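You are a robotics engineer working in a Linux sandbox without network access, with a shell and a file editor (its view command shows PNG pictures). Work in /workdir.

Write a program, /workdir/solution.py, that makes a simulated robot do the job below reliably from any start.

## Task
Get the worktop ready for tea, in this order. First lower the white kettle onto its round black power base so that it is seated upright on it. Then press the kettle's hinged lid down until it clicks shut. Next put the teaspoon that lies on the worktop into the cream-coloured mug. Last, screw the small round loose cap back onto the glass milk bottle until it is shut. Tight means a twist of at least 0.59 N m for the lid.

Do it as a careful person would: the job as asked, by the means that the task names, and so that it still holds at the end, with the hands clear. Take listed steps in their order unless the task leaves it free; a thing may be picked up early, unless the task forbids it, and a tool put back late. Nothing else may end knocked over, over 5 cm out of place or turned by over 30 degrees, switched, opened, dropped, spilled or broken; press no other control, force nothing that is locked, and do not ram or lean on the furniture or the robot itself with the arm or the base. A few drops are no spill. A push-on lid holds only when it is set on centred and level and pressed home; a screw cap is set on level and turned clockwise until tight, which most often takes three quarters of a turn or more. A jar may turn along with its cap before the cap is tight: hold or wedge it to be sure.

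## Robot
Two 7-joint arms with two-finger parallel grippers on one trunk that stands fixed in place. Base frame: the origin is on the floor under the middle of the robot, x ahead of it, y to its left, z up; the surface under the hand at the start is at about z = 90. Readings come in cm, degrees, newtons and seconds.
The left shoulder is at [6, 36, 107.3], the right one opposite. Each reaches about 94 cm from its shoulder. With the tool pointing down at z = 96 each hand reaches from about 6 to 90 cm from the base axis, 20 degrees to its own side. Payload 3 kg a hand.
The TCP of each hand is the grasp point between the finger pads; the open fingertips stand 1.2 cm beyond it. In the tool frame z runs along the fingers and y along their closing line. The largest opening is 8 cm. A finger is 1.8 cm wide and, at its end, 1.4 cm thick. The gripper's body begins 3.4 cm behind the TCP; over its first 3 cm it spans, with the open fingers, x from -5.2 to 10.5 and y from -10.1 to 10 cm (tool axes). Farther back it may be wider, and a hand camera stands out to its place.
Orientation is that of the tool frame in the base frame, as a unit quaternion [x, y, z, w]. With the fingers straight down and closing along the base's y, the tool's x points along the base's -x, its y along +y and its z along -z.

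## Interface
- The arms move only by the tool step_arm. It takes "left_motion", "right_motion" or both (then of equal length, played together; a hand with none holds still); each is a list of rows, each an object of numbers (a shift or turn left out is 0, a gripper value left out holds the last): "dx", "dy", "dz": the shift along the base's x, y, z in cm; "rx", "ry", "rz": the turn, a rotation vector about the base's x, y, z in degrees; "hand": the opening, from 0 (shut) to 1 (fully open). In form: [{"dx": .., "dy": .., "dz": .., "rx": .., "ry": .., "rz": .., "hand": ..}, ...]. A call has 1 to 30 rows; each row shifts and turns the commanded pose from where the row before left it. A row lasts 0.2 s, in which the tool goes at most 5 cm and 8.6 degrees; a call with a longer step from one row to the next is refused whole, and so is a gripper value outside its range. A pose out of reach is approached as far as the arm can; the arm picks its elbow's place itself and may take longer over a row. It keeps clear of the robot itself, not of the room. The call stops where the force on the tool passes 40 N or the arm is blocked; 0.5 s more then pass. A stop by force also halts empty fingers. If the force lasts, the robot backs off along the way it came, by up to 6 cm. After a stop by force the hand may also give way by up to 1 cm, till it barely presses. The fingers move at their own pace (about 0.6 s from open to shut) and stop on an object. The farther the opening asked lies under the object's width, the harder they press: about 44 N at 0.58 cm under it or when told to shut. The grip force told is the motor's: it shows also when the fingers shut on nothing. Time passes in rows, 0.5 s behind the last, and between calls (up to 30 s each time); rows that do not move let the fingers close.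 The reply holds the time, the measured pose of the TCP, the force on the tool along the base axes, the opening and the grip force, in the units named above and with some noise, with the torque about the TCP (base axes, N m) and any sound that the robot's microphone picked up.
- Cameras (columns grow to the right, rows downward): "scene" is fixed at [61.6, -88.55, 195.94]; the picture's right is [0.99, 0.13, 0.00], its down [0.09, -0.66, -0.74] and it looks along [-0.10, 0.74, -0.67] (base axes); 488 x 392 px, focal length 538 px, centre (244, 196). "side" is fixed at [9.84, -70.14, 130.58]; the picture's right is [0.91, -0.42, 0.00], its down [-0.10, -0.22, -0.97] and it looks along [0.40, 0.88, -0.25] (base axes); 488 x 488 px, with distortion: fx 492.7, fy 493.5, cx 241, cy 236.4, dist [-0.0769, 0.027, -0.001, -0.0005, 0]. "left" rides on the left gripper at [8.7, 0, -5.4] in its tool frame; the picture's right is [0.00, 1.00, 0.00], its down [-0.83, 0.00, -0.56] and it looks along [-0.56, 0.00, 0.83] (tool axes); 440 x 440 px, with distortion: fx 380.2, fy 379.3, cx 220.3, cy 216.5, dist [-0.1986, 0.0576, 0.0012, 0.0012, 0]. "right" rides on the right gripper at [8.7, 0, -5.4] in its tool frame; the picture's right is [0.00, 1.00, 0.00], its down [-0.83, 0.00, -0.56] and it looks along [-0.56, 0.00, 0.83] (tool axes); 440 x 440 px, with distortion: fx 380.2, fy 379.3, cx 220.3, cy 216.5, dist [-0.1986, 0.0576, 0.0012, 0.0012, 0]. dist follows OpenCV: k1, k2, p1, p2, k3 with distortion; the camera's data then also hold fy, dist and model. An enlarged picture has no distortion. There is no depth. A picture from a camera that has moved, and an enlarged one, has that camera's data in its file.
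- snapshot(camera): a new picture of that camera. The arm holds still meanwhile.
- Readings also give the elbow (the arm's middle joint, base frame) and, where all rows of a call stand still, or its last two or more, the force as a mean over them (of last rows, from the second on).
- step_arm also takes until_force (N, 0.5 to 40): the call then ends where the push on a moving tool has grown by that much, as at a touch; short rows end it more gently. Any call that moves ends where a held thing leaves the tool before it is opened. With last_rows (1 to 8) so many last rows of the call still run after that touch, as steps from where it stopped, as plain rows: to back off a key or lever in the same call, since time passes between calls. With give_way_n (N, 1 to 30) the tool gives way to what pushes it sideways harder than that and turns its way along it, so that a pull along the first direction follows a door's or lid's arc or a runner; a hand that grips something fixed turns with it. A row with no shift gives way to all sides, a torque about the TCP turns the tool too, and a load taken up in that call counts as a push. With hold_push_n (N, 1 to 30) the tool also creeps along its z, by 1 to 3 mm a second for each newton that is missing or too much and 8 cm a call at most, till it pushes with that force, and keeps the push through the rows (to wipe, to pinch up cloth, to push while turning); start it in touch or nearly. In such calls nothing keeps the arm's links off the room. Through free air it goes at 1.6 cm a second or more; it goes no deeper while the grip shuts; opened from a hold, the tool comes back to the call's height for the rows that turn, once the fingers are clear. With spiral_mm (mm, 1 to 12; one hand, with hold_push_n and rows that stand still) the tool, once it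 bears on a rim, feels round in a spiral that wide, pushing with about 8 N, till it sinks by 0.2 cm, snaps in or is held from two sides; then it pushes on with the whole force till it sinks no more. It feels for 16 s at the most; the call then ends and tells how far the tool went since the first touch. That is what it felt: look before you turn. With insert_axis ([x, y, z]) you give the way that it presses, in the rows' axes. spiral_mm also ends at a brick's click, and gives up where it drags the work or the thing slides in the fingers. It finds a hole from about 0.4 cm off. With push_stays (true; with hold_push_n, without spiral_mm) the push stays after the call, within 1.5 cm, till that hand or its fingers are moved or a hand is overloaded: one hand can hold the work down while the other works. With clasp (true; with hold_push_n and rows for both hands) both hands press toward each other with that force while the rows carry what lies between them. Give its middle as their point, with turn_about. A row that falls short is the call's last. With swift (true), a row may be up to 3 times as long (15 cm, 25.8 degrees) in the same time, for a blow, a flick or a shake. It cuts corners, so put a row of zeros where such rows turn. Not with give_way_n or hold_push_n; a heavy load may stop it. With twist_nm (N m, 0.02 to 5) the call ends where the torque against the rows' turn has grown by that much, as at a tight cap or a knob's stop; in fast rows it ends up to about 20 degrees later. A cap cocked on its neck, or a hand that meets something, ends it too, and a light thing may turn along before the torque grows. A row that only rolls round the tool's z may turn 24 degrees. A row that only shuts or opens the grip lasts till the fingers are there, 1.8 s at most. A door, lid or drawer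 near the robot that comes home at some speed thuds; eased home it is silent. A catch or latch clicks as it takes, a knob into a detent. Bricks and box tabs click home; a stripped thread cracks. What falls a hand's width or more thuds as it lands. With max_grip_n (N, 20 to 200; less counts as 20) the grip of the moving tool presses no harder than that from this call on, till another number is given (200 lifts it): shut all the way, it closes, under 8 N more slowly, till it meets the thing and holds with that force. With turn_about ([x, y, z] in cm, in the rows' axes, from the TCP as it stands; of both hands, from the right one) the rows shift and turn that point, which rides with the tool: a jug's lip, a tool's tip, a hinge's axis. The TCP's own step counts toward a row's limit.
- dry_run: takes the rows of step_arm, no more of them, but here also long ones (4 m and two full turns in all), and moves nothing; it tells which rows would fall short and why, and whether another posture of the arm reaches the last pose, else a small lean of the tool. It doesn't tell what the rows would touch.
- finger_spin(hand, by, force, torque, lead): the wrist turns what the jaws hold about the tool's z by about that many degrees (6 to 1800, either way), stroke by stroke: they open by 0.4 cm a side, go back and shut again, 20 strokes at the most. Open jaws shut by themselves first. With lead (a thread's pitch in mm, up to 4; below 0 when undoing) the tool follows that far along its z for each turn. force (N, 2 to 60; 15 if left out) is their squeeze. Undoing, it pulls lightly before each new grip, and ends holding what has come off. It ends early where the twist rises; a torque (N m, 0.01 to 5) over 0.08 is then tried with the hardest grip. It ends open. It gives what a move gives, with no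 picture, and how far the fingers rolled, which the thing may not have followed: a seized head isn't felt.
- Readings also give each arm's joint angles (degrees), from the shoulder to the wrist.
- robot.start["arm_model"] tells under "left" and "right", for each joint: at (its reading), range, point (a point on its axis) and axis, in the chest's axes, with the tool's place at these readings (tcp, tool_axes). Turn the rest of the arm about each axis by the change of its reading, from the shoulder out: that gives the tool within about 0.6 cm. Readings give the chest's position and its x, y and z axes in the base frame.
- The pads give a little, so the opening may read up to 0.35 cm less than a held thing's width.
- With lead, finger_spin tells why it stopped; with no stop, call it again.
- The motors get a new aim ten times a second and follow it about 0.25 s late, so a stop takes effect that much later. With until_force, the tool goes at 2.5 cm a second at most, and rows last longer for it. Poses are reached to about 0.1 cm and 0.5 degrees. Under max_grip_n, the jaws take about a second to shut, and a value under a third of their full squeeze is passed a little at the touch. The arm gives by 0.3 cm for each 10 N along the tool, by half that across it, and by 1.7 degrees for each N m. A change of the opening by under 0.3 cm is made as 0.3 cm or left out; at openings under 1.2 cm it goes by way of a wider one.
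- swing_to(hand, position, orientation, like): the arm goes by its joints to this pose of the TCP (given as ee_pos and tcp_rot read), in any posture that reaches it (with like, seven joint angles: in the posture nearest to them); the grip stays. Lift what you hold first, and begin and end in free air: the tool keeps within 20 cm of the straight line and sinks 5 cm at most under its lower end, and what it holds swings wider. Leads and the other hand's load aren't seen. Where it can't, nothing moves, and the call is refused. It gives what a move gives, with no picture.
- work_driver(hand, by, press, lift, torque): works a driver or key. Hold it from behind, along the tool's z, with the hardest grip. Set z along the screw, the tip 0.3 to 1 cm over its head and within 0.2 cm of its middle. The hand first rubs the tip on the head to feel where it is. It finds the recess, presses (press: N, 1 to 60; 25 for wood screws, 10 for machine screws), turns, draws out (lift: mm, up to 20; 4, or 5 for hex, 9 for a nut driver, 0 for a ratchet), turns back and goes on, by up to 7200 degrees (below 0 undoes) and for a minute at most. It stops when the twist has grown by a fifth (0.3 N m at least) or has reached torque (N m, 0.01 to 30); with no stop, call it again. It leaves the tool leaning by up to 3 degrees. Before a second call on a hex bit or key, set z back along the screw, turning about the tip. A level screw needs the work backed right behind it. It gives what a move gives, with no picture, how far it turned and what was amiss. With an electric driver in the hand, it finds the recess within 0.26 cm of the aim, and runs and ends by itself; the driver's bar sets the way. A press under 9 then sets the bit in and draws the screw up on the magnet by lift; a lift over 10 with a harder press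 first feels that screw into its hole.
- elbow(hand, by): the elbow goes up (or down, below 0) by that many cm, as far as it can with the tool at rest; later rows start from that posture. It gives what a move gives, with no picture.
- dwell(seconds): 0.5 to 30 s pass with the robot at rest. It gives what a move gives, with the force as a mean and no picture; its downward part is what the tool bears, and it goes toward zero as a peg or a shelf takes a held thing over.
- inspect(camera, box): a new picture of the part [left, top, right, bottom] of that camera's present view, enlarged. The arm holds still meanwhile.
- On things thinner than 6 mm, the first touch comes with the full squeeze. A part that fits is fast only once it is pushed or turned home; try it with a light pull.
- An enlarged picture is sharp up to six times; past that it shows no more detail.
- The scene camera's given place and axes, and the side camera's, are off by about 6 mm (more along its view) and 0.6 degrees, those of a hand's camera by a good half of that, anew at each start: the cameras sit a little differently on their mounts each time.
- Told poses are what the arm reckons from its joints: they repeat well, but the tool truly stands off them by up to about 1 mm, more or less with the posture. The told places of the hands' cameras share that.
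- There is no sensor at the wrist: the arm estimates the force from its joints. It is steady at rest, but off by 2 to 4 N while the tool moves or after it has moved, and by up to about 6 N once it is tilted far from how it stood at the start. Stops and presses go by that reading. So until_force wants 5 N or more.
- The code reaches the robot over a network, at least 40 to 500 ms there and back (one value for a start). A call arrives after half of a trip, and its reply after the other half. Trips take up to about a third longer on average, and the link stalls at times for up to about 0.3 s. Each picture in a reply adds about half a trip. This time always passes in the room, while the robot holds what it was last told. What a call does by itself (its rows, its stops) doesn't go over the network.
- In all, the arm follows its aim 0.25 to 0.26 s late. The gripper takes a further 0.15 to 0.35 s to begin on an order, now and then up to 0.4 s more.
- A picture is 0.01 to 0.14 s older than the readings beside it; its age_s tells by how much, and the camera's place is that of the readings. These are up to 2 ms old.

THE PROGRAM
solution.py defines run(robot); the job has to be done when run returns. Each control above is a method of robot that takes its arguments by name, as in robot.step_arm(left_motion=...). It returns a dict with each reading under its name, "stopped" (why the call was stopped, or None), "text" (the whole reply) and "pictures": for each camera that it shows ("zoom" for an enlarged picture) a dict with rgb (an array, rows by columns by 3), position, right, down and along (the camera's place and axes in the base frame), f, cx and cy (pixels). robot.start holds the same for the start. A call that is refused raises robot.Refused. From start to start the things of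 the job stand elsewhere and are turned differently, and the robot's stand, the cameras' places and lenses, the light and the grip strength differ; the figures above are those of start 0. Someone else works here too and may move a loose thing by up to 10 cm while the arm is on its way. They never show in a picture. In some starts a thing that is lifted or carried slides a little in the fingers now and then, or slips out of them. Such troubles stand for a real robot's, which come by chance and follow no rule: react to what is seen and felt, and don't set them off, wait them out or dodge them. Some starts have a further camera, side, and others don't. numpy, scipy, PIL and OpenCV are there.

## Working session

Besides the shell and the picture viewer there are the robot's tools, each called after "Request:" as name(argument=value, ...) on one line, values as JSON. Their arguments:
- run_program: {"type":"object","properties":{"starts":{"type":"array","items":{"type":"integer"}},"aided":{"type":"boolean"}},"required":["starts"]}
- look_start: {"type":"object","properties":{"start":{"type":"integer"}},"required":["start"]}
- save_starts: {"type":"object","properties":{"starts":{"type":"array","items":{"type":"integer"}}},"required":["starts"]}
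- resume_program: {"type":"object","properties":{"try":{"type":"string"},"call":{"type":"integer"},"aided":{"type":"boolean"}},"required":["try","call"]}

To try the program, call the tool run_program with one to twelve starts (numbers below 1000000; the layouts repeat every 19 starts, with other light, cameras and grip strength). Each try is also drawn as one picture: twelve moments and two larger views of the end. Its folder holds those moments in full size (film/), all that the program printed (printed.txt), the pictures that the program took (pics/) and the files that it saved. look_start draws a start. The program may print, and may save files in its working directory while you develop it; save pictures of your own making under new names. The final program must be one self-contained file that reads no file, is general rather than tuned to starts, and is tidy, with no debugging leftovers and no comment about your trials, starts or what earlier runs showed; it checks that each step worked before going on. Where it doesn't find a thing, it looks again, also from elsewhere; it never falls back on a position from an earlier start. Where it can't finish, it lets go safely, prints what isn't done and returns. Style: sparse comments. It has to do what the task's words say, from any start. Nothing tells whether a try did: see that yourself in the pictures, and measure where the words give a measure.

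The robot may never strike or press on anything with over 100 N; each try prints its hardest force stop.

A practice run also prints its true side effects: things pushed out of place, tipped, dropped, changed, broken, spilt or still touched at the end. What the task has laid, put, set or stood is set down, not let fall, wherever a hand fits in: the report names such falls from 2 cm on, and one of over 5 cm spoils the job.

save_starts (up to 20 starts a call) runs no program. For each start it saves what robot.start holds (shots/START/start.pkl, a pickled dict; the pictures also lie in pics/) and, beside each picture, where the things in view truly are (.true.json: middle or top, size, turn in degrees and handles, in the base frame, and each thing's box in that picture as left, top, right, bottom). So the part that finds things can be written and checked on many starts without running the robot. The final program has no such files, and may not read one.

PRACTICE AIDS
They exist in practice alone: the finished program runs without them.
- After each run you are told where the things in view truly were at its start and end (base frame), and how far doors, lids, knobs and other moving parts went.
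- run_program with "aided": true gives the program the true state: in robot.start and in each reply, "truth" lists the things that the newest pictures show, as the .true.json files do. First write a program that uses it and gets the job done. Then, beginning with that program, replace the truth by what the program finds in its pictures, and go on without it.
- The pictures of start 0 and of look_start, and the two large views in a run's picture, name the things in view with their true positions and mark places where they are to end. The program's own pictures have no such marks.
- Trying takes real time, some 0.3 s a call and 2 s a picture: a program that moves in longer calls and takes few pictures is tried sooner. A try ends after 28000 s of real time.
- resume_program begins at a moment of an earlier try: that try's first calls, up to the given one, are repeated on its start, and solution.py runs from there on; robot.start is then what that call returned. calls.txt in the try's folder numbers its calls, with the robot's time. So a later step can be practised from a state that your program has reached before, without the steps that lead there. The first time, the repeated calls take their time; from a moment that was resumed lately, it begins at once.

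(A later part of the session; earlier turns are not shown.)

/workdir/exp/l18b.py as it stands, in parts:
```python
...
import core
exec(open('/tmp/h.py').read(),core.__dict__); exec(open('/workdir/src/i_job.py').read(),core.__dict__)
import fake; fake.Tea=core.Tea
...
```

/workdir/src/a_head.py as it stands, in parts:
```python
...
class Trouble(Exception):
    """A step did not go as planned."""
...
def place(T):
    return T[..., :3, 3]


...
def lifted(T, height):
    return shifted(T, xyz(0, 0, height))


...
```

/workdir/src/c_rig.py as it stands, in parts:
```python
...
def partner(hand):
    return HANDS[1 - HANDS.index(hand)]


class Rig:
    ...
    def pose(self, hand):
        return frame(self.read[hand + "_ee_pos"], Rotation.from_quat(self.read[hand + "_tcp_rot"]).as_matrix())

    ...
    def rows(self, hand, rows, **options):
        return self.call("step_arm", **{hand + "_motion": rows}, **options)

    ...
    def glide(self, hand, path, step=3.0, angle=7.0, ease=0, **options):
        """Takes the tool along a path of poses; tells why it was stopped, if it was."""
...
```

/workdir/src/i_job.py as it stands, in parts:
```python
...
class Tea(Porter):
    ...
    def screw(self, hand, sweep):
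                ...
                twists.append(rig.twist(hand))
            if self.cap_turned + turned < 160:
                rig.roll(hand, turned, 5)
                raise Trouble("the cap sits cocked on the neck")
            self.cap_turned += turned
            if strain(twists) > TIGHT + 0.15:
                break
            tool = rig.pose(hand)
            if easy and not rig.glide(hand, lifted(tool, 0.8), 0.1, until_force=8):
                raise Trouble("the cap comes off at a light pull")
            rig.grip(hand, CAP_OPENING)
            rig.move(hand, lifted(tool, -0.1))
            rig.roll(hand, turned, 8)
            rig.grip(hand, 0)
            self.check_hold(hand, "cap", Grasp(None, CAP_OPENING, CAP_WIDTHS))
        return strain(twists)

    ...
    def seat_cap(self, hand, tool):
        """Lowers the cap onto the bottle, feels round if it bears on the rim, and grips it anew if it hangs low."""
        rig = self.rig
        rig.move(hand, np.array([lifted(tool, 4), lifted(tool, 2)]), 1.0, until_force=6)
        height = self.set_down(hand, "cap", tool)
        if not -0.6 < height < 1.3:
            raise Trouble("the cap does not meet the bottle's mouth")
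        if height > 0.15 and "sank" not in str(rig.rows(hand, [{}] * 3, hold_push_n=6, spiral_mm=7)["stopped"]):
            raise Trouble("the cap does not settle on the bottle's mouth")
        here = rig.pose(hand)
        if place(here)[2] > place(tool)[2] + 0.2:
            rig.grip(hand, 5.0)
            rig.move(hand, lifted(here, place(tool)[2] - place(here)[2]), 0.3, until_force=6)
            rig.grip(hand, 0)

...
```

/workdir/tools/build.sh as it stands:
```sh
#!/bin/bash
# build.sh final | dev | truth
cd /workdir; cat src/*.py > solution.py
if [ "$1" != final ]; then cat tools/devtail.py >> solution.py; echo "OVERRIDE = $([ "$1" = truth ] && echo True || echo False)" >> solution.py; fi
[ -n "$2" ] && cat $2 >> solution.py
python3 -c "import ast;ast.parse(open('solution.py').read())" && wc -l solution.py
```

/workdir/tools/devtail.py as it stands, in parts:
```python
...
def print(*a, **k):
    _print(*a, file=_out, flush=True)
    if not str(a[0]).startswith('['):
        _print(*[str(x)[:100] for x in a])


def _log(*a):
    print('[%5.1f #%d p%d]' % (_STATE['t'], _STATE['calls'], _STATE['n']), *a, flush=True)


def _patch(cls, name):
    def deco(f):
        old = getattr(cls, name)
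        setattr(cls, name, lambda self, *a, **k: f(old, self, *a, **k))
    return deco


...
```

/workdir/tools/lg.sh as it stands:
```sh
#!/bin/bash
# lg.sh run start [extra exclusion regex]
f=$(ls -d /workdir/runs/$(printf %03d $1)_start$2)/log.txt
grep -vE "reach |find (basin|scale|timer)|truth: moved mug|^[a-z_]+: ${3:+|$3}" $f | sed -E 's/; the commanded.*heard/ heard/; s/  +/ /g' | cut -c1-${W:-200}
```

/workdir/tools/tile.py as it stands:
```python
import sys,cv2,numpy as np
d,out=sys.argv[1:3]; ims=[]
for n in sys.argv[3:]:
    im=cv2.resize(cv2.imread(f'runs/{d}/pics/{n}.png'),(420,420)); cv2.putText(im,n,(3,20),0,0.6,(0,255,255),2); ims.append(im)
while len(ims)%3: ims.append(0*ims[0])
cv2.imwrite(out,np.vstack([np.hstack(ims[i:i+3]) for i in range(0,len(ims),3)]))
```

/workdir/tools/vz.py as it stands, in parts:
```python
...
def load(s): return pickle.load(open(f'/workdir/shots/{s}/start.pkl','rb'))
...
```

```bash
cd /workdir && python3 - <<'E'
p='src/i_job.py'
s=open(p).read()
old='''            if easy and not rig.glide(hand, lifted(tool, 0.8), 0.1, until_force=8):
                raise Trouble("the cap comes off at a light pull")
'''
new='''            if easy and not rig.glide(hand, lifted(tool, 1.3), 0.1, until_force=8):
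                rig.glide(hand, tool, 0.2, until_force=6)
                raise Trouble("the cap comes off at a light pull")
'''
assert old in s; s=s.replace(old,new)
old='''        if height > 0.15 and "sank" not in str(rig.rows(hand, [{}] * 3, hold_push_n=6, spiral_mm=7)["stopped"]):
            raise Trouble("the cap does not settle on the bottle's mouth")
        here = rig.pose(hand)
'''
new='''        settled = height < 0.15 or "sank" in str(rig.rows(hand, [{}] * 3, hold_push_n=6, spiral_mm=7)["stopped"])
        here = rig.pose(hand)
        if not settled and place(here)[2] > place(tool)[2] + height - 0.38:
            raise Trouble("the cap does not settle on the bottle's mouth")
'''
assert old in s; s=s.replace(old,new)
open(p,'w').write(s)
E
cat > extra/caplog.py <<'E'


@_patch(Rig, 'rows')
def _(old, self, hand, rows, **k):
    before, f0 = place(self.pose(hand)).copy(), self.read[hand + '_force']
    other = place(self.pose(partner(hand))).copy()
    r = old(self, hand, rows, **k)
    if k.get('spiral_mm') or (k.get('until_force') == 8 and abs(rows[0].get('dz', 0) - 0.1) < 0.02):
        _log('ROWS', k, len(rows), 'went', (place(self.pose(hand)) - before).round(2), 'other', (place(self.pose(partner(hand))) - other).round(2),
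             'force', f0, self.read[hand + '_force'], r['stopped'])
    return r
E
tools/build.sh dev extra/caplog.py; tail -32 tools/devtail.py
```

```text
2335 solution.py
    try:
        return old(self, hand, name, plans, *a, **k)
    finally:
        _log('legs', *_STATE['legs'])


for _n in ('seat_kettle', 'shut_lid', 'put_spoon', 'cap_bottle', 'return_bottle', 'stand_clear'):
    def _wrap(n):
        old = getattr(Tea, n)

        def step(self, *a):
            _log('=====', n)
            _STATE['step'] = n
            try:
                return old(self, *a)
            except Trouble as e:
                _log('TROUBLE', e)
                raise
        step.__name__, step.__doc__ = n, old.__doc__
        setattr(Tea, n, step)
    _wrap(_n)


_run = run


def run(robot):
    try:
        _run(robot)
    finally:
        _log('end; cpu %.0f' % _time.process_time(), 'rss', __import__('resource').getrusage(0).ru_maxrss >> 10)
        _json.dump(_META, open('meta.json', 'w'))
```

Request:
run_program(starts=[2065,2068,2069,2070,2071,2072,2073,2074])

```text
start 2065: the program ran to its end; ended at 701 s after 361 calls; force stops 0; side effects: none; picture: runs/064_start2065/film.png
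truly, at the start (base frame, cm): kettle middle [52.4, 41.2, 99.8], turned -62.0 degrees; kettle base top [92.6, 44.6, 91.7], turned 120.0 degrees; kettle lid middle [53.4, 39.3, 115.6], turned to 81.8 degrees (shut 0.0, open 82.0); teaspoon middle [48.8, -25.5, 90.7], turned 142.0 degrees; mug middle [59.3, 8.7, 94.7], turned -114.0 degrees; glass milk bottle middle [82.8, 0.5, 99.4], turned -81.0 degrees; kettle switch middle [44.9, 34.6, 92.2], turned to 0.0 degrees (shut 0.0, open 14.0)
truly, at the end (base frame, cm): kettle middle [93.2, 41.8, 101.4], turned -79.0 degrees; kettle lid middle [92.7, 44.5, 111.5], turned to -0.0 degrees (shut 0.0, open 82.0); teaspoon middle [61.3, 11.7, 96.9], turned -142.0 degrees; mug middle [59.3, 8.7, 94.7], turned -113.0 degrees; glass milk bottle middle [82.9, 0.5, 99.4], turned -80.0 degrees
truly, parts that move: kettle lid turns from 0 (shut) to 82 (open) degrees: 81.8 at the start, -0 to 82 on the way, -0 at the end; kettle switch turns from 0 (shut) to 14 (open) degrees: 0 at the start, 0 to 0 on the way, 0 at the end; crockery cupboard light button slides from 0 (shut) to 2 (open) mm: -0 at the start, -0 to -0 on the way, -0 at the end; dial turns from 0 (shut) to 355 (open) degrees: 0 at the start, 0 to 0 on the way, 0 at the end; kitchen scale tare button slides from 0 (shut) to 2 (open) mm: -0 at the start, -0 to -0 on the way, -0 at the end; left crockery cupboard door turns from 0 (shut) to 108 (open) degrees: 0 at the start, 0 to 0 on the way, 0 at the end; top drawer slides from 0 (shut) to 475 (open) mm: 0 at the start, 0 to 0 on the way, 0 at the end; second drawer slides from 0 (shut) to 475 (open) mm: 0 at the start, 0 to 0 on the way, 0 at the end
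put_spoon: the right hand does not hold the spoon
All done.

start 2068: the program ran to its end; ended at 1048 s after 486 calls; force stops 1, the hardest at 42 N; side effects: none; picture: runs/064_start2068/film.png
truly, at the start (base frame, cm): kettle middle [44.4, 37.1, 99.8], turned 43.0 degrees; kettle base top [83.7, 36.5, 91.7], turned 176.0 degrees; kettle lid middle [45.9, 38.7, 115.6], turned to 81.8 degrees (shut 0.0, open 82.0); teaspoon middle [42.4, -10.1, 90.7], turned 4.0 degrees; mug middle [39.8, 4.0, 94.7], turned -152.0 degrees; glass milk bottle middle [65.9, -9.5, 99.4], turned -168.0 degrees; crockery cupboard light button middle [78.4, -3.0, 140.6], slid to -0.0 (shut 0.0, open 0.2); kettle switch middle [52.8, 31.7, 92.2], turned to 0.0 degrees (shut 0.0, open 14.0)
truly, at the end (base frame, cm): kettle middle [83.9, 33.6, 101.4], turned -89.0 degrees; kettle base top [83.7, 36.5, 91.7], turned 176.0 degrees; kettle lid middle [83.9, 36.4, 111.5], turned to -0.0 degrees (shut 0.0, open 82.0); teaspoon middle [40.5, 3.6, 96.7], turned 67.0 degrees; mug middle [39.8, 4.0, 94.7], turned -152.0 degrees; glass milk bottle middle [65.9, -9.7, 99.4], turned -165.0 degrees
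truly, parts that move: kettle lid turns from 0 (shut) to 82 (open) degrees: 81.8 at the start, -0 to 81.9 on the way, -0 at the end; crockery cupboard light button slides from 0 (shut) to 2 (open) mm: -0 at the start, -0 to -0 on the way, -0 at the end; kettle switch turns from 0 (shut) to 14 (open) degrees: 0 at the start, 0 to 0 on the way, 0 at the end; dial turns from 0 (shut) to 355 (open) degrees: 0 at the start, 0 to 0 on the way, 0 at the end; kitchen scale tare button slides from 0 (shut) to 2 (open) mm: -0 at the start, -0 to -0 on the way, -0 at the end; top drawer slides from 0 (shut) to 475 (open) mm: 0 at the start, 0 to 0 on the way, 0 at the end; second drawer slides from 0 (shut) to 475 (open) mm: 0 at the start, 0 to 0 on the way, 0 at the end; left crockery cupboard door turns from 0 (shut) to 108 (open) degrees: 0 at the start, 0 to 0 on the way, 0 at the end
put_spoon: the spoon does not come free
put_spoon: the left hand does not hold the spoon
return_bottle: the bottle slid in the fingers
return_bottle: the right hand did not get where it should: stopped in row 3 (right hand): the force 
All done.

start 2069: the program ran to its end; ended at 836 s after 456 calls; force stops 0; side effects: none; picture: runs/064_start2069/film.png
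truly, at the start (base frame, cm): kettle middle [43.4, 36.3, 99.8], turned -4.0 degrees; kettle base top [94.5, 41.4, 91.7], turned 133.0 degrees; kettle lid middle [45.6, 36.2, 115.6], turned to 81.8 degrees (shut 0.0, open 82.0); teaspoon middle [44.8, -7.4, 90.7], turned 48.0 degrees; mug middle [46.3, 6.6, 94.7], turned 77.0 degrees; glass milk bottle middle [69.9, -4.6, 99.4], turned -118.0 degrees; crockery cupboard light button middle [78.4, -3.0, 140.6], slid to -0.0 (shut 0.0, open 0.2)
truly, at the end (base frame, cm): kettle middle [94.0, 38.4, 101.4], turned -92.0 degrees; kettle base top [94.5, 41.4, 91.7], turned 133.0 degrees; kettle lid middle [94.2, 41.2, 111.5], turned to -0.0 degrees (shut 0.0, open 82.0); teaspoon middle [44.7, 3.4, 97.0], turned 51.0 degrees; mug middle [46.3, 6.6, 94.7], turned 77.0 degrees; glass milk bottle middle [69.6, -3.8, 99.4], turned -121.0 degrees
truly, parts that move: kettle lid turns from 0 (shut) to 82 (open) degrees: 81.8 at the start, -0 to 82 on the way, -0 at the end; crockery cupboard light button slides from 0 (shut) to 2 (open) mm: -0 at the start, -0 to -0 on the way, -0 at the end; kitchen scale tare button slides from 0 (shut) to 2 (open) mm: -0 at the start, -0 to -0 on the way, -0 at the end; kettle switch turns from 0 (shut) to 14 (open) degrees: 0 at the start, 0 to 0 on the way, 0 at the end; dial turns from 0 (shut) to 355 (open) degrees: 0 at the start, 0 to 0 on the way, 0 at the end; left crockery cupboard door turns from 0 (shut) to 108 (open) degrees: 0 at the start, 0 to 0 on the way, 0 at the end; top drawer slides from 0 (shut) to 475 (open) mm: 0 at the start, 0 to 0 on the way, 0 at the end; second drawer slides from 0 (shut) to 475 (open) mm: 0 at the start, 0 to 0 on the way, 0 at the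 end
cap_bottle: the bottle slid in the fingers
cap_bottle: the bottle slid in the fingers
cap_bottle: the bottle slid in the fingers
All done.

start 2070: the program ran to its end; ended at 506 s after 252 calls; force stops 0; side effects: none; picture: runs/064_start2070/film.png
truly, at the start (base frame, cm): kettle middle [49.7, 35.4, 99.8], turned -90.0 degrees; kettle base top [95.4, 52.1, 91.7], turned 37.0 degrees; kettle lid middle [49.8, 33.2, 115.6], turned to 81.8 degrees (shut 0.0, open 82.0); teaspoon middle [72.3, 2.1, 90.7], turned 45.0 degrees; mug middle [64.9, 36.1, 94.7], turned 97.0 degrees; glass milk bottle middle [45.1, 8.0, 99.4], turned 86.0 degrees; kettle switch middle [40.0, 33.0, 92.2], turned to 0.0 degrees (shut 0.0, open 14.0)
truly, at the end (base frame, cm): kettle middle [95.8, 49.2, 102.1], turned -89.0 degrees; kettle base top [100.0, 52.2, 91.7], turned 16.0 degrees; kettle lid middle [95.7, 51.9, 112.2], turned to -0.0 degrees (shut 0.0, open 82.0); teaspoon middle [66.2, 32.8, 96.9], turned 122.0 degrees; mug middle [64.9, 36.1, 94.7], turned 97.0 degrees; glass milk bottle middle [45.0, 8.1, 99.4], turned 81.0 degrees; lid middle [45.0, 8.1, 108.6], turned 15.0 degrees
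truly, parts that move: kettle lid turns from 0 (shut) to 82 (open) degrees: 81.8 at the start, -0 to 81.9 on the way, -0 at the end; kettle switch turns from 0 (shut) to 14 (open) degrees: 0 at the start, 0 to 0 on the way, 0 at the end; dial turns from 0 (shut) to 355 (open) degrees: 0 at the start, 0 to 0 on the way, 0 at the end; kitchen scale tare button slides from 0 (shut) to 2 (open) mm: -0 at the start, -0 to -0 on the way, -0 at the end; top drawer slides from 0 (shut) to 475 (open) mm: 0 at the start, 0 to 0 on the way, 0 at the end; second drawer slides from 0 (shut) to 475 (open) mm: 0 at the start, 0 to 0 on the way, 0 at the end; third drawer slides from 0 (shut) to 475 (open) mm: 0 at the start, 0 to 0 on the way, 0 at the end
Not done: get the cord out from under the kettle

start 2071: the program ran to its end; ended at 645 s after 322 calls; force stops 0; side effects: none; picture: runs/064_start2071/film.png
truly, at the start (base frame, cm): kettle middle [48.3, 34.6, 99.8], turned 114.0 degrees; kettle base top [85.2, 36.8, 91.7], turned 149.0 degrees; kettle lid middle [47.4, 36.5, 115.6], turned to 81.8 degrees (shut 0.0, open 82.0); teaspoon middle [44.7, -17.2, 90.7], turned -94.0 degrees; mug middle [41.9, 8.4, 94.7], turned -83.0 degrees; glass milk bottle middle [71.6, 1.5, 99.4], turned 88.0 degrees; kettle switch middle [56.2, 40.6, 92.2], turned to 0.0 degrees (shut 0.0, open 14.0); crockery cupboard light button middle [83.4, -3.0, 140.6], slid to -0.0 (shut 0.0, open 0.2); dial middle [69.0, 48.0, 94.8], turned to 0.0 degrees (shut 0.0, open 355.0)
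truly, at the end (base frame, cm): kettle middle [85.5, 33.6, 101.4], turned -82.0 degrees; kettle base top [85.2, 36.8, 91.7], turned 149.0 degrees; kettle lid middle [85.2, 36.3, 111.5], turned to -0.0 degrees (shut 0.0, open 82.0); teaspoon middle [40.1, 11.1, 96.9], turned -32.0 degrees; mug middle [41.9, 8.4, 94.7], turned -83.0 degrees; glass milk bottle middle [71.4, 1.3, 99.4], turned 89.0 degrees
truly, parts that move: kettle lid turns from 0 (shut) to 82 (open) degrees: 81.8 at the start, -0 to 82 on the way, -0 at the end; kettle switch turns from 0 (shut) to 14 (open) degrees: 0 at the start, 0 to 0 on the way, 0 at the end; crockery cupboard light button slides from 0 (shut) to 2 (open) mm: -0 at the start, -0 to -0 on the way, -0 at the end; dial turns from 0 (shut) to 355 (open) degrees: 0 at the start, 0 to 0 on the way, 0 at the end; kitchen scale tare button slides from 0 (shut) to 2 (open) mm: -0 at the start, -0 to -0 on the way, -0 at the end; left crockery cupboard door turns from 0 (shut) to 108 (open) degrees: 0 at the start, 0 to 0 on the way, 0 at the end; top drawer slides from 0 (shut) to 475 (open) mm: 0 at the start, 0 to 0 on the way, 0 at the end; second drawer slides from 0 (shut) to 475 (open) mm: 0 at the start, 0 to 0 on the way, 0 at the end
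All done.

start 2072: the program ran to its end; ended at 731 s after 347 calls; force stops 0; side effects: none; picture: runs/064_start2072/film.png
truly, at the start (base frame, cm): kettle middle [52.7, 31.8, 99.8], turned 100.0 degrees; kettle base top [97.9, 49.1, 91.7], turned -25.0 degrees; kettle lid middle [52.3, 33.9, 115.6], turned to 81.8 degrees (shut 0.0, open 82.0); teaspoon middle [47.6, -24.5, 90.7], turned 154.0 degrees; mug middle [62.2, 1.0, 94.7], turned -101.0 degrees; glass milk bottle middle [75.0, -2.8, 99.4], turned -171.0 degrees; lid middle [55.0, -12.0, 90.6], turned -90.0 degrees; kettle switch middle [61.8, 35.9, 92.2], turned to 0.0 degrees (shut 0.0, open 14.0)
truly, at the end (base frame, cm): kettle middle [98.1, 46.0, 101.4], turned -83.0 degrees; kettle base top [97.9, 49.1, 91.7], turned -25.0 degrees; kettle lid middle [97.8, 48.8, 111.5], turned to -0.0 degrees (shut 0.0, open 82.0); teaspoon middle [64.4, 4.3, 97.0], turned -146.0 degrees; mug middle [62.4, 1.3, 94.7], turned -98.0 degrees; glass milk bottle middle [75.8, -2.4, 99.4], turned -171.0 degrees
truly, parts that move: kettle lid turns from 0 (shut) to 82 (open) degrees: 81.8 at the start, -0 to 82 on the way, -0 at the end; kettle switch turns from 0 (shut) to 14 (open) degrees: 0 at the start, 0 to 0 on the way, 0 at the end; kitchen scale tare button slides from 0 (shut) to 2 (open) mm: -0 at the start, -0 to -0 on the way, -0 at the end; dial turns from 0 (shut) to 355 (open) degrees: 0 at the start, 0 to 0 on the way, 0 at the end; left crockery cupboard door turns from 0 (shut) to 108 (open) degrees: 0 at the start, 0 to 0 on the way, 0 at the end; top drawer slides from 0 (shut) to 475 (open) mm: 0 at the start, 0 to 0 on the way, 0 at the end; second drawer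 slides from 0 (shut) to 475 (open) mm: 0 at the start, 0 to 0 on the way, 0 at the end; third drawer slides from 0 (shut) to 475 (open) mm: 0 at the start, 0 to 0 on the way, 0 at the end
All done.

start 2073: the program ran to its end; ended at 935 s after 478 calls; force stops 1, the hardest at 40 N; side effects: none; picture: runs/064_start2073/film.png
truly, at the start (base frame, cm): kettle middle [42.5, 33.0, 99.8], turned 3.0 degrees; kettle base top [92.0, 57.0, 91.7], turned -136.0 degrees; kettle lid middle [44.7, 33.1, 115.6], turned to 81.8 degrees (shut 0.0, open 82.0); teaspoon middle [42.9, 2.0, 90.7], turned -35.0 degrees; mug middle [37.7, 16.4, 94.7], turned -118.0 degrees; glass milk bottle middle [65.6, 6.2, 99.4], turned 92.0 degrees; crockery cupboard light button middle [78.4, 7.0, 140.6], slid to -0.0 (shut 0.0, open 0.2); lid middle [50.0, -7.0, 90.6], turned -90.0 degrees; kettle switch middle [45.4, 23.4, 92.2], turned to 0.0 degrees (shut 0.0, open 14.0)
truly, at the end (base frame, cm): kettle middle [92.6, 54.0, 101.4], turned -76.0 degrees; kettle base top [92.0, 57.0, 91.7], turned -136.0 degrees; kettle lid middle [92.0, 56.7, 111.5], turned to -0.0 degrees (shut 0.0, open 82.0); teaspoon middle [37.3, 19.6, 97.0], turned -50.0 degrees; mug middle [37.7, 16.4, 94.7], turned -117.0 degrees; glass milk bottle middle [65.4, 6.1, 99.4], turned 92.0 degrees; lid middle [65.4, 6.1, 108.6], turned 127.0 degrees
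truly, parts that move: kettle lid turns from 0 (shut) to 82 (open) degrees: 81.8 at the start, -0 to 81.9 on the way, -0 at the end; crockery cupboard light button slides from 0 (shut) to 2 (open) mm: -0 at the start, -0 to -0 on the way, -0 at the end; kettle switch turns from 0 (shut) to 14 (open) degrees: 0 at the start, 0 to 0 on the way, 0 at the end; kitchen scale tare button slides from 0 (shut) to 2 (open) mm: -0 at the start, -0 to -0 on the way, -0 at the end; dial turns from 0 (shut) to 355 (open) degrees: 0 at the start, 0 to 0 on the way, 0 at the end; top drawer slides from 0 (shut) to 475 (open) mm: 0 at the start, 0 to 0 on the way, 0 at the end; left crockery cupboard door turns from 0 (shut) to 108 (open) degrees: 0 at the start, 0 to 0 on the way, 0 at the end
put_spoon: the left hand does not hold the spoon
put_spoon: there is no free way for the left arm
put_spoon: the mug's bottom is not to be felt
All done.

start 2074: the program ran to its end; ended at 764 s after 369 calls; force stops 0; side effects: none; picture: runs/064_start2074/film.png
truly, at the start (base frame, cm): kettle middle [51.8, 33.4, 99.8], turned 83.0 degrees; kettle base top [90.4, 42.6, 91.7], turned 175.0 degrees; kettle lid middle [52.0, 35.6, 115.6], turned to 81.8 degrees (shut 0.0, open 82.0); teaspoon middle [42.0, 3.8, 90.7], turned -53.0 degrees; mug middle [56.0, 10.2, 94.7], turned -90.0 degrees; glass milk bottle middle [73.2, -1.2, 99.4], turned -54.0 degrees
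truly, at the end (base frame, cm): kettle middle [89.9, 40.0, 101.4], turned -102.0 degrees; kettle base top [90.4, 42.6, 91.7], turned 175.0 degrees; kettle lid middle [90.5, 42.7, 111.5], turned to -0.0 degrees (shut 0.0, open 82.0); teaspoon middle [55.1, 14.0, 97.1], turned -69.0 degrees; mug middle [56.0, 10.2, 94.7], turned -90.0 degrees; glass milk bottle middle [73.2, -1.3, 99.4], turned -53.0 degrees
truly, parts that move: kettle lid turns from 0 (shut) to 82 (open) degrees: 81.8 at the start, -0 to 82 on the way, -0 at the end; kitchen scale tare button slides from 0 (shut) to 2 (open) mm: -0 at the start, -0 to -0 on the way, -0 at the end; kettle switch turns from 0 (shut) to 14 (open) degrees: 0 at the start, 0 to 0 on the way, 0 at the end; dial turns from 0 (shut) to 355 (open) degrees: 0 at the start, 0 to 0 on the way, 0 at the end; top drawer slides from 0 (shut) to 475 (open) mm: 0 at the start, 0 to 0 on the way, 0 at the end; second drawer slides from 0 (shut) to 475 (open) mm: 0 at the start, 0 to 0 on the way, 0 at the end; third drawer slides from 0 (shut) to 475 (open) mm: 0 at the start, 0 to 0 on the way, 0 at the end
seat_kettle: the kettle is no longer where it was
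All done.
```

```bash
cd /workdir; W=260 tools/lg.sh 64 2070 | sed -n '1,/put_spoon/p'; echo; for s in 2065 2068 2069 2070 2071 2072 2073 2074; do echo == $s; W=330 tools/lg.sh 64 $s | grep "ROWS\|screwed\|seat_cap"; done
```

```text
[ 8.8 #7 p3] room [109.48 61.2 90. ] -0.21218303169511796
[ 8.8 #7 p3] ===== seat_kettle
[ 32.1 #22 p8] find kettle 0.55 at [ 49.44 38.45 90. -89.23]
[ 32.1 #22 p8] find base 0.49 at [95.21 51.92 90. 0.03]
[ 32.1 #22 p8] find mug 0.72 at [64.86 34.14 90. 95.82]
[ 32.1 #22 p8] find bottle 0.38 at [44.99 7.78 90. 0.03]
[ 32.1 #22 p8] find cap 0.60 at [ 54.99 -11.98 90. 0.03]
[ 32.1 #22 p8] find spoon 0.48 at [71.87 1.91 90. 42.39]
[ 49.3 #24 p8] surveyed; room [109.43 61.3 90. ] 0.02654938294272512 None
[ 52.7 #27 p9] find kettle 0.58 at [ 49.5 38.74 90. -89.41]
[ 58.3 #30 p10] find base 0.64 at [95.59 52.07 90. 0.03]
[ 58.3 #30 p10] cord 48 nearest 1.0 True
[ 58.3 #30 p10] carry kettle left from [49.5 38.74 90. ] yaw [-89. -89.] to [95.59 52.07 91.7 ] entry [0. 0.] lifts [ 1 11 11 11 11 11 11 4 4 4 4 4] open 4.6
[ 79.6 #37 p11] confirm kettle 0.46 at [ 49.53 38.62 90. -89.41]
[ 84.7 #40 p12] confirm kettle 0.49 at [ 49.53 38.62 90. -89.41]
[ 90.9 #42 p12] grip left 2.42 49.3 [ 49.39 29.91 107.86]
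[155.4 #87 p27] set_down left 0.53 [2.4, 1.6, -4.3] [-0.51, 0.16, 0.35] 2.42
[162.3 #90 p27] legs [1.5 w2.42 s0.93 d0.0 p0.0 a0] [6.2 w2.42 s0.90 d0.0 p0.0 a0] [10.9 w2.42 s0.90 d0.0 p0.0 a0] [10.9 w2.42 s0.90 d0.0 p0.0 a0] [11.0 w2.42 s0.88 d0.0 p0.0 a0] [11.1 w2.42 s0.88 d0.1 p0.0 a0] [10.9 w2.42 s0.86 d0.1 p0.0 a0] [9.6 w2.42 s0.85 
[167.0 #93 p28] find kettle 0.60 at [ 96.4 52.42 91.7 -89.79]
[167.0 #93 p28] ===== shut_lid
[171.1 #94 p28] grip left 0.0 34.9 [ 77.93 34.75 127.19]
[178.3 #96 p28] step_arm stopped: heard: click
[184.8 #100 p29] lid marked 1.00
[191.4 #102 p29] step_arm stopped: stopped in row 14 (left hand): the force on the tool changed by as much as was asked heard: None
[192.7 #103 p29] ===== put_spoon

== 2065
[543.1 #272 p60] ROWS {'hold_push_n': 6, 'spiral_mm': 7} 3 went [-0.46 -0.43 -0.43] other [-0.1 -0.13 0.07] force [-0.2, -0.5, 0.0] [4.5, 4.6, 7.1] None
[543.1 #272 p60] seat_cap [-0.43 -0.47 -0.12] 4.22
[591.1 #301 p60] screwed 0.90 sweep 260 [ 49.92 -2.32 108.79]
== 2068
[286.6 #137 p34] ROWS {'until_force': 8} 1 went [0. 0.01 0.12] other [ 0.01 0. -0.01] force [-0.7, 0.1, -2.0] [-0.5, 0.1, -1.6] None
[489.9 #222 p51] ROWS {'until_force': 8} 1 went [-0.01 -0.04 0.08] other [0.01 0. 0. ] force [-1.0, -0.6, 0.7] [-0.3, -0.5, 0.7] None
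[700.2 #316 p68] seat_cap [-0.04 -0.04 -0.13] 4.23
[751.1 #341 p68] screwed 0.97 sweep 260 [ 49.44 12.09 108.81]
== 2069
[688.2 #366 p80] seat_cap [-0.03 -0.02 0.01] 4.19
[729.6 #392 p80] screwed 0.98 sweep 260 [ 39.92 -6.19 109.17]
== 2070
[429.6 #213 p52] ROWS {'hold_push_n': 6, 'spiral_mm': 7} 3 went [-0.11 -0.1 -0.55] other [-0.01 0.02 -0.01] force [0.3, 1.6, 2.7] [1.6, 0.7, 1.6] stopped in row 3 (left hand): it sank and bears again, or is held from two sides; the commanded pose is now the measured one
[429.6 #213 p52] seat_cap [-0.06 -0.08 -0.19] 4.25
[484.6 #243 p52] screwed 0.91 sweep 260 [ 45.09 8.05 108.87]
== 2071
[500.7 #244 p52] seat_cap [ 0.02 0.01 -0.19] 4.28
[547.2 #271 p52] screwed 1.03 sweep 260 [ 62.55 -1.18 108.71]
== 2072
[561.0 #258 p53] seat_cap [-0.03 0.01 -0.19] 4.26
[582.1 #270 p53] ROWS {'until_force': 8} 14 went [ 0.06 -0.03 0.02] other [0.03 0.01 0.01] force [-0.9, 1.5, 4.6] [0.5, 1.2, -1.1] stopped in row 10 (right hand): the force on the tool changed by as much as was asked; the commanded pose now lies on the row's line, as far along as the tool got
[608.6 #284 p53] screwed 0.85 sweep 160 [ 47.99 13.75 109.19]
== 2073
[393.5 #199 p47] ROWS {'until_force': 8} 1 went [0. 0. 0.13] other [-0.01 0. 0.01] force [1.4, -0.6, -1.4] [1.9, -0.6, -1.7] None
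[394.4 #200 p47] ROWS {'until_force': 8} 1 went [ 0.02 -0.01 0.08] other [0. 0. 0.] force [1.9, -0.6, -1.7] [1.4, -0.8, -1.0] None
[494.9 #249 p56] ROWS {'until_force': 8} 1 went [0.01 0.01 0.09] other [0. 0. 0.] force [-0.3, -2.2, 1.0] [0.1, -2.6, 0.8] None
[797.0 #397 p83] seat_cap [ 0.01 0.04 -0.19] 4.25
[842.7 #425 p83] screwed 0.92 sweep 260 [ 54.55 9.32 109.11]
== 2074
[608.9 #281 p62] seat_cap [ 0.04 0.06 -0.15] 4.21
[660.8 #312 p62] screwed 0.97 sweep 260 [ 46.57 2.86 109.19]
```

```bash
cd /workdir && W=230 tools/lg.sh 64 2068 | sed -n '/return_bottle/,$p' | grep -v "find mug\|surveyed"; echo; W=230 tools/lg.sh 64 2073 | sed -n '/put_spoon/,/cap_bottle/p' | grep -v "find \(mug\|bottle\|cap\)\|surveyed"
```

```text
[761.1 #345 p68] ===== return_bottle
[799.6 #368 p73] find bottle 0.56 at [49.08 12.15 90. -0.1 ]
[811.4 #373 p74] find bottle 0.62 at [49.06 12.3 90. -0.1 ]
[814.5 #374 p74] carry bottle left from [49.06 12.3 90. ] yaw [-0. -0.] to [65.88 -9.57 90. ] entry [0. 0.] lifts [1 1 1 1 1 1 1 1 1 1 1 1] open 7.0
[825.2 #379 p75] confirm bottle 0.43 at [49.3 12.29 90. -0.1 ]
[830.6 #382 p76] confirm bottle 0.61 at [49.32 12.27 90. -0.1 ]
[836.6 #384 p76] grip left 4.4 43.7 [ 49.31 12.22 105.99]
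[847.2 #389 p76] set_down left 0.68 [-0.4, -1.9, -2.1] [0.06, -0.14, 0.17] 4.03
[855.1 #392 p76] legs [1.3 w4.40 ] [1.3 w4.40 ] [1.3 w4.03 LOOSE] [1.3 w4.03 LOOSE]
[855.1 #392 p76] TROUBLE the bottle slid in the fingers
[855.1 #392 p76] ===== return_bottle
[882.6 #409 p81] find bottle 0.58 at [53.25 3.04 90. -0.28]
[895.9 #414 p82] find bottle 0.66 at [53.13 3.04 90. -0.28]
[899.2 #415 p82] carry bottle right from [53.13 3.04 90. ] yaw [-0. -0.] to [65.86 -9.58 90. ] entry [0. 0.] lifts [1 1 1 1 1 1 1 1 1 1 1 1] open 7.0
[909.6 #420 p83] confirm bottle 0.56 at [53.33 2.98 90. -0.28]
[915.1 #423 p84] confirm bottle 0.55 at [53.37 2.97 90. -0.28]
[921.2 #425 p84] grip right 4.34 44.3 [ 53.27 2.89 106.09]
[933.9 #432 p84] step_arm stopped: stopped in row 3 (right hand): the force on the tool passed its limit at 42 N (the readings are from after the heard: None
[938.2 #435 p84] set_down right 1.60 [-3.5, 0.1, -1.5] [0.42, -0.3, -0.17] 4.26
[942.5 #437 p84] step_arm stopped: stopped in row 8 (right hand): the force on the tool changed by as much as was asked heard: None
[947.3 #439 p84] legs [1.2 w4.34 ] [1.6 w4.28 ] [1.6 w4.28 ] [1.7 w4.31 ] [1.6 w4.26 ]
[947.3 #439 p84] TROUBLE the right hand did not get where it should: stopped in row 3 (right hand): the force on the tool passed its limit at 42 N (the readings are from after the stop); the commanded pose is now the measured one
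[947.3 #439 p84] ===== return_bottle
[979.1 #457 p89] find bottle 0.51 at [61.55 -7.23 90. 0.01]
[993.4 #462 p90] find bottle 0.56 at [61.02 -7.38 90. 0.01]
[997.4 #463 p90] carry bottle right from [61.02 -7.38 90. ] yaw [0. 0.] to [65.94 -9.69 90. ] entry [0. 0.] lifts [1 1 1 1 1 1 1 1 1 1 1 1] open 7.0
[1010.1 #469 p91] confirm bottle 0.59 at [61.52 -7.03 90. 0.01]
[1015.6 #472 p92] confirm bottle 0.62 at [61.47 -7.03 90. 0.01]
[1021.2 #474 p92] grip right 4.31 44.2 [ 61.42 -7.03 106.04]
[1029.4 #478 p92] set_down right -0.02 [-1.4, -1.1, -6.3] [0.46, -0.42, 0.19] 4.31
[1036.8 #481 p92] legs [1.3 w4.31 ] [1.3 w4.31 ] [1.3 w4.31 ]
[1041.4 #484 p93] find bottle 0.55 at [66.2 -9.61 90. 0.01]
[1041.4 #484 p93] ===== stand_clear
All done.
[1047.5 #486 p93] end; cpu 141 rss 340

[227.2 #120 p30] ===== put_spoon
[249.7 #137 p35] find spoon 0.41 at [ 42.54 2.33 90. -33.84]
[273.6 #146 p37] find spoon 0.62 at [ 42.67 2.1 90. -34.11]
[291.5 #152 p38] confirm spoon 0.47 at [ 42.79 2.02 90. -34.2 ]
[299.0 #154 p38] set_down left -0.08 [1.7, -0.5, 0.8] [0.06, 0.21, -0.05] 3.01
[301.6 #156 p38] grip left 0.0 38.0 [39.92 3.95 91.42]
[308.4 #158 p38] TROUBLE the left hand does not hold the spoon
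[308.4 #158 p38] ===== put_spoon
[333.5 #175 p43] find spoon 0.40 at [ 46.51 6.5 90. -35.64]
[354.0 #183 p45] find spoon 0.53 at [ 46.32 6.55 90. -36.09]
[372.2 #189 p46] confirm spoon 0.56 at [ 46.48 6.54 90. -36.27]
[379.4 #191 p46] step_arm stopped: stopped in row 6 (left hand): the force on the tool passed its limit at 40 N (the readings are from after the heard: None
[379.4 #191 p46] set_down left -0.04 [1.4, -2.9, 1.6] [0.43, 0.15, 0.12] 3.01
[382.0 #193 p46] grip left 0.61 49.9 [43.94 8.38 91.38]
[392.2 #198 p47] spoon_in_hand 0.34 rolled False pitch 8 shift [-0.4 0. 0. ] centre [ 38.34 17.83 108.99] None
[393.5 #199 p47] ROWS {'until_force': 8} 1 went [0. 0. 0.13] other [-0.01 0. 0.01] force [1.4, -0.6, -1.4] [1.9, -0.6, -1.7] None
[394.4 #200 p47] ROWS {'until_force': 8} 1 went [ 0.02 -0.01 0.08] other [0. 0. 0.] force [1.9, -0.6, -1.7] [1.4, -0.8, -1.0] None
[404.1 #205 p47] step_arm stopped: stopped in row 19 (left hand): the force on the tool changed by as much as was asked heard: None
[408.9 #207 p47] TROUBLE there is no free way for the left arm
[408.9 #207 p47] ===== put_spoon
[431.9 #224 p52] find spoon 0.33 at [ 46.42 6.77 90. -33.89]
[453.6 #232 p54] find spoon 0.49 at [ 46.32 6.72 90. -34.7 ]
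[471.5 #238 p55] confirm spoon 0.48 at [ 46.35 6.68 90. -34.79]
[479.1 #240 p55] set_down right -0.12 [-0.3, -0.4, 2.8] [0.09, -0.17, 0.13] 2.99
[482.4 #242 p55] grip right 0.61 50.4 [43.69 8.62 91.31]
[493.4 #248 p56] spoon_in_hand 0.30 rolled False pitch 20 shift [-3.4 0. 0. ] centre [ 36.78 19.49 106.1 ] None
[494.9 #249 p56] ROWS {'until_force': 8} 1 went [0.01 0.01 0.09] other [0. 0. 0.] force [-0.3, -2.2, 1.0] [0.1, -2.6, 0.8] None
[497.3 #252 p57] spoon_in_hand 0.27 rolled False pitch 2 shift [-0.2 0. 0. ] centre [ 38.2 18.22 109.26] None
[503.7 #255 p58] spoon_in_hand 0.07 rolled True pitch 88 shift [-2.4 0. 0. ] centre [ 31.26 23.89 105.23] None
[507.4 #256 p58] set_down right -1.10 [-0.5, -1.6, 2.5] [-0.16, -0.09, 0.0] 0.13
[525.7 #261 p58] step_arm stopped: stopped in row 20 (right hand): the force on the tool changed by as much as was asked heard: None
[532.2 #263 p58] TROUBLE the mug's bottom is not to be felt
[532.2 #263 p58] ===== put_spoon
[557.6 #282 p63] find spoon 0.35 at [ 47.13 8.41 90. -23.42]
[580.5 #291 p65] find spoon 0.52 at [ 47.06 8.36 90. -23.06]
[597.4 #297 p66] confirm spoon 0.49 at [ 47.06 8.21 90. -22.43]
[604.9 #299 p66] set_down right -0.13 [0.0, -0.7, 3.0] [0.14, 0.02, 0.06] 3.02
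[607.7 #301 p66] grip right 0.68 50.5 [44.11 9.42 91.3 ]
[619.7 #308 p67] spoon_in_hand 0.28 rolled False pitch 0 shift [-0.2 0. 0. ] centre [ 38.15 18.46 109.22] None
[626.1 #311 p68] spoon_in_hand 0.00 rolled False pitch 30 shift [-4.2 0. 0. ] centre [36.28 20.88 95.26] None
[629.1 #312 p68] set_down right 0.01 [-1.3, -1.7, 2.1] [-0.24, 0.09, -0.14] 0.68
[644.9 #320 p69] spoon_in_mug 0.64
[644.9 #320 p69] ===== cap_bottle
```

```bash
cd /workdir && ls runs/064_start2070/pics/*.png | sed 's/.*\///' | head -36 | tr '\n' ' '; ls runs/064_start2070/film; ls runs/064_start2068/film; ls runs/064_start2068/pics/*.png | sed 's/.*\///' | tail -16 | tr '\n' ' '
```

```text
000_left.png 000_right.png 000_scene.png 000_side.png 002_left.png 004_right.png 008_left.png 012_left.png 015_left.png 019_left.png 023_left.png 027_right.png 034_left.png 038_left.png 047_left.png 051_left.png 056_left.png 059_left.png 063_left.png 067_left.png 071_left.png 074_left.png 078_left.png 081_left.png 085_left.png 088_left.png 092_left.png 095_left.png 099_left.png 102_left.png 106_left.png 114_left.png 123_left.png 132_left.png 135_left.png 139_left.png 00_0s.png
01_26s.png
02_53s.png
03_83s.png
04_109s.png
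05_142s.png
06_171s.png
07_218s.png
08_275s.png
09_345s.png
10_415s.png
11_506s.png
00_0s.png
01_48s.png
02_87s.png
03_125s.png
04_177s.png
05_260s.png
06_328s.png
07_458s.png
08_634s.png
09_781s.png
10_915s.png
11_1048s.png
452_left.png 455_left.png 458_right.png 461_right.png 466_left.png 472_right.png 476_right.png 497_left.png 500_left.png 504_left.png 508_right.png 511_right.png 516_right.png 523_right.png 526_right.png 539_right.png 
```

View /workdir/runs/064_start2070/film.png

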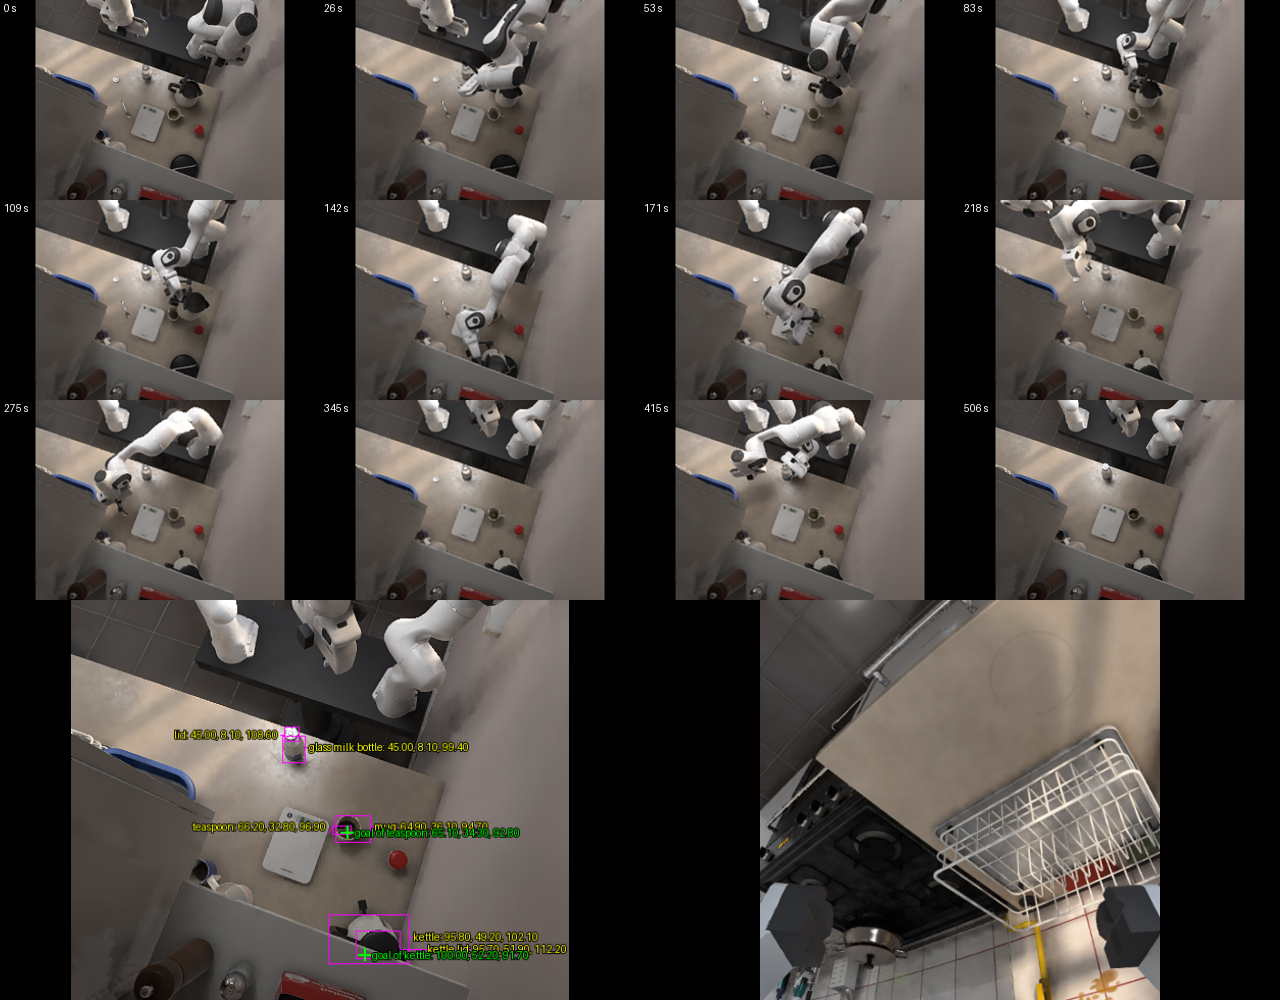

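```bash
cd /workdir && python3 tools/tile.py 064_start2070 viz/t.png 038_left 092_left 095_left 099_left 106_left 114_left; python3 - <<'E'
import json
for n in ['088_left','092_left','095_left','099_left','102_left','106_left']:
    print(n,json.load(open(f'/workdir/runs/064_start2070/pics/{n}.json'))['position'])
E
python3 - <<'E'
import cv2,numpy as np
a=[cv2.imread('/workdir/runs/064_start2070/film/'+n)[250:400,300:520] for n in ['04_109s.png','05_142s.png','06_171s.png']]
b=np.hstack([cv2.resize(x,(420,286),interpolation=cv2.INTER_CUBIC) for x in a])
t=cv2.imread('/workdir/viz/t.png'); cv2.imwrite('/workdir/viz/t.png',np.vstack([t,cv2.convertScaleAbs(b,alpha=1.8)]))
E
```

```text
088_left [72.8, 29.26, 112.97]
092_left [77.25, 29.74, 111.47]
095_left [81.47, 32.91, 111.55]
099_left [83.98, 37.93, 111.48]
102_left [85.25, 43.41, 111.43]
106_left [86.05, 47.31, 111.54]
```

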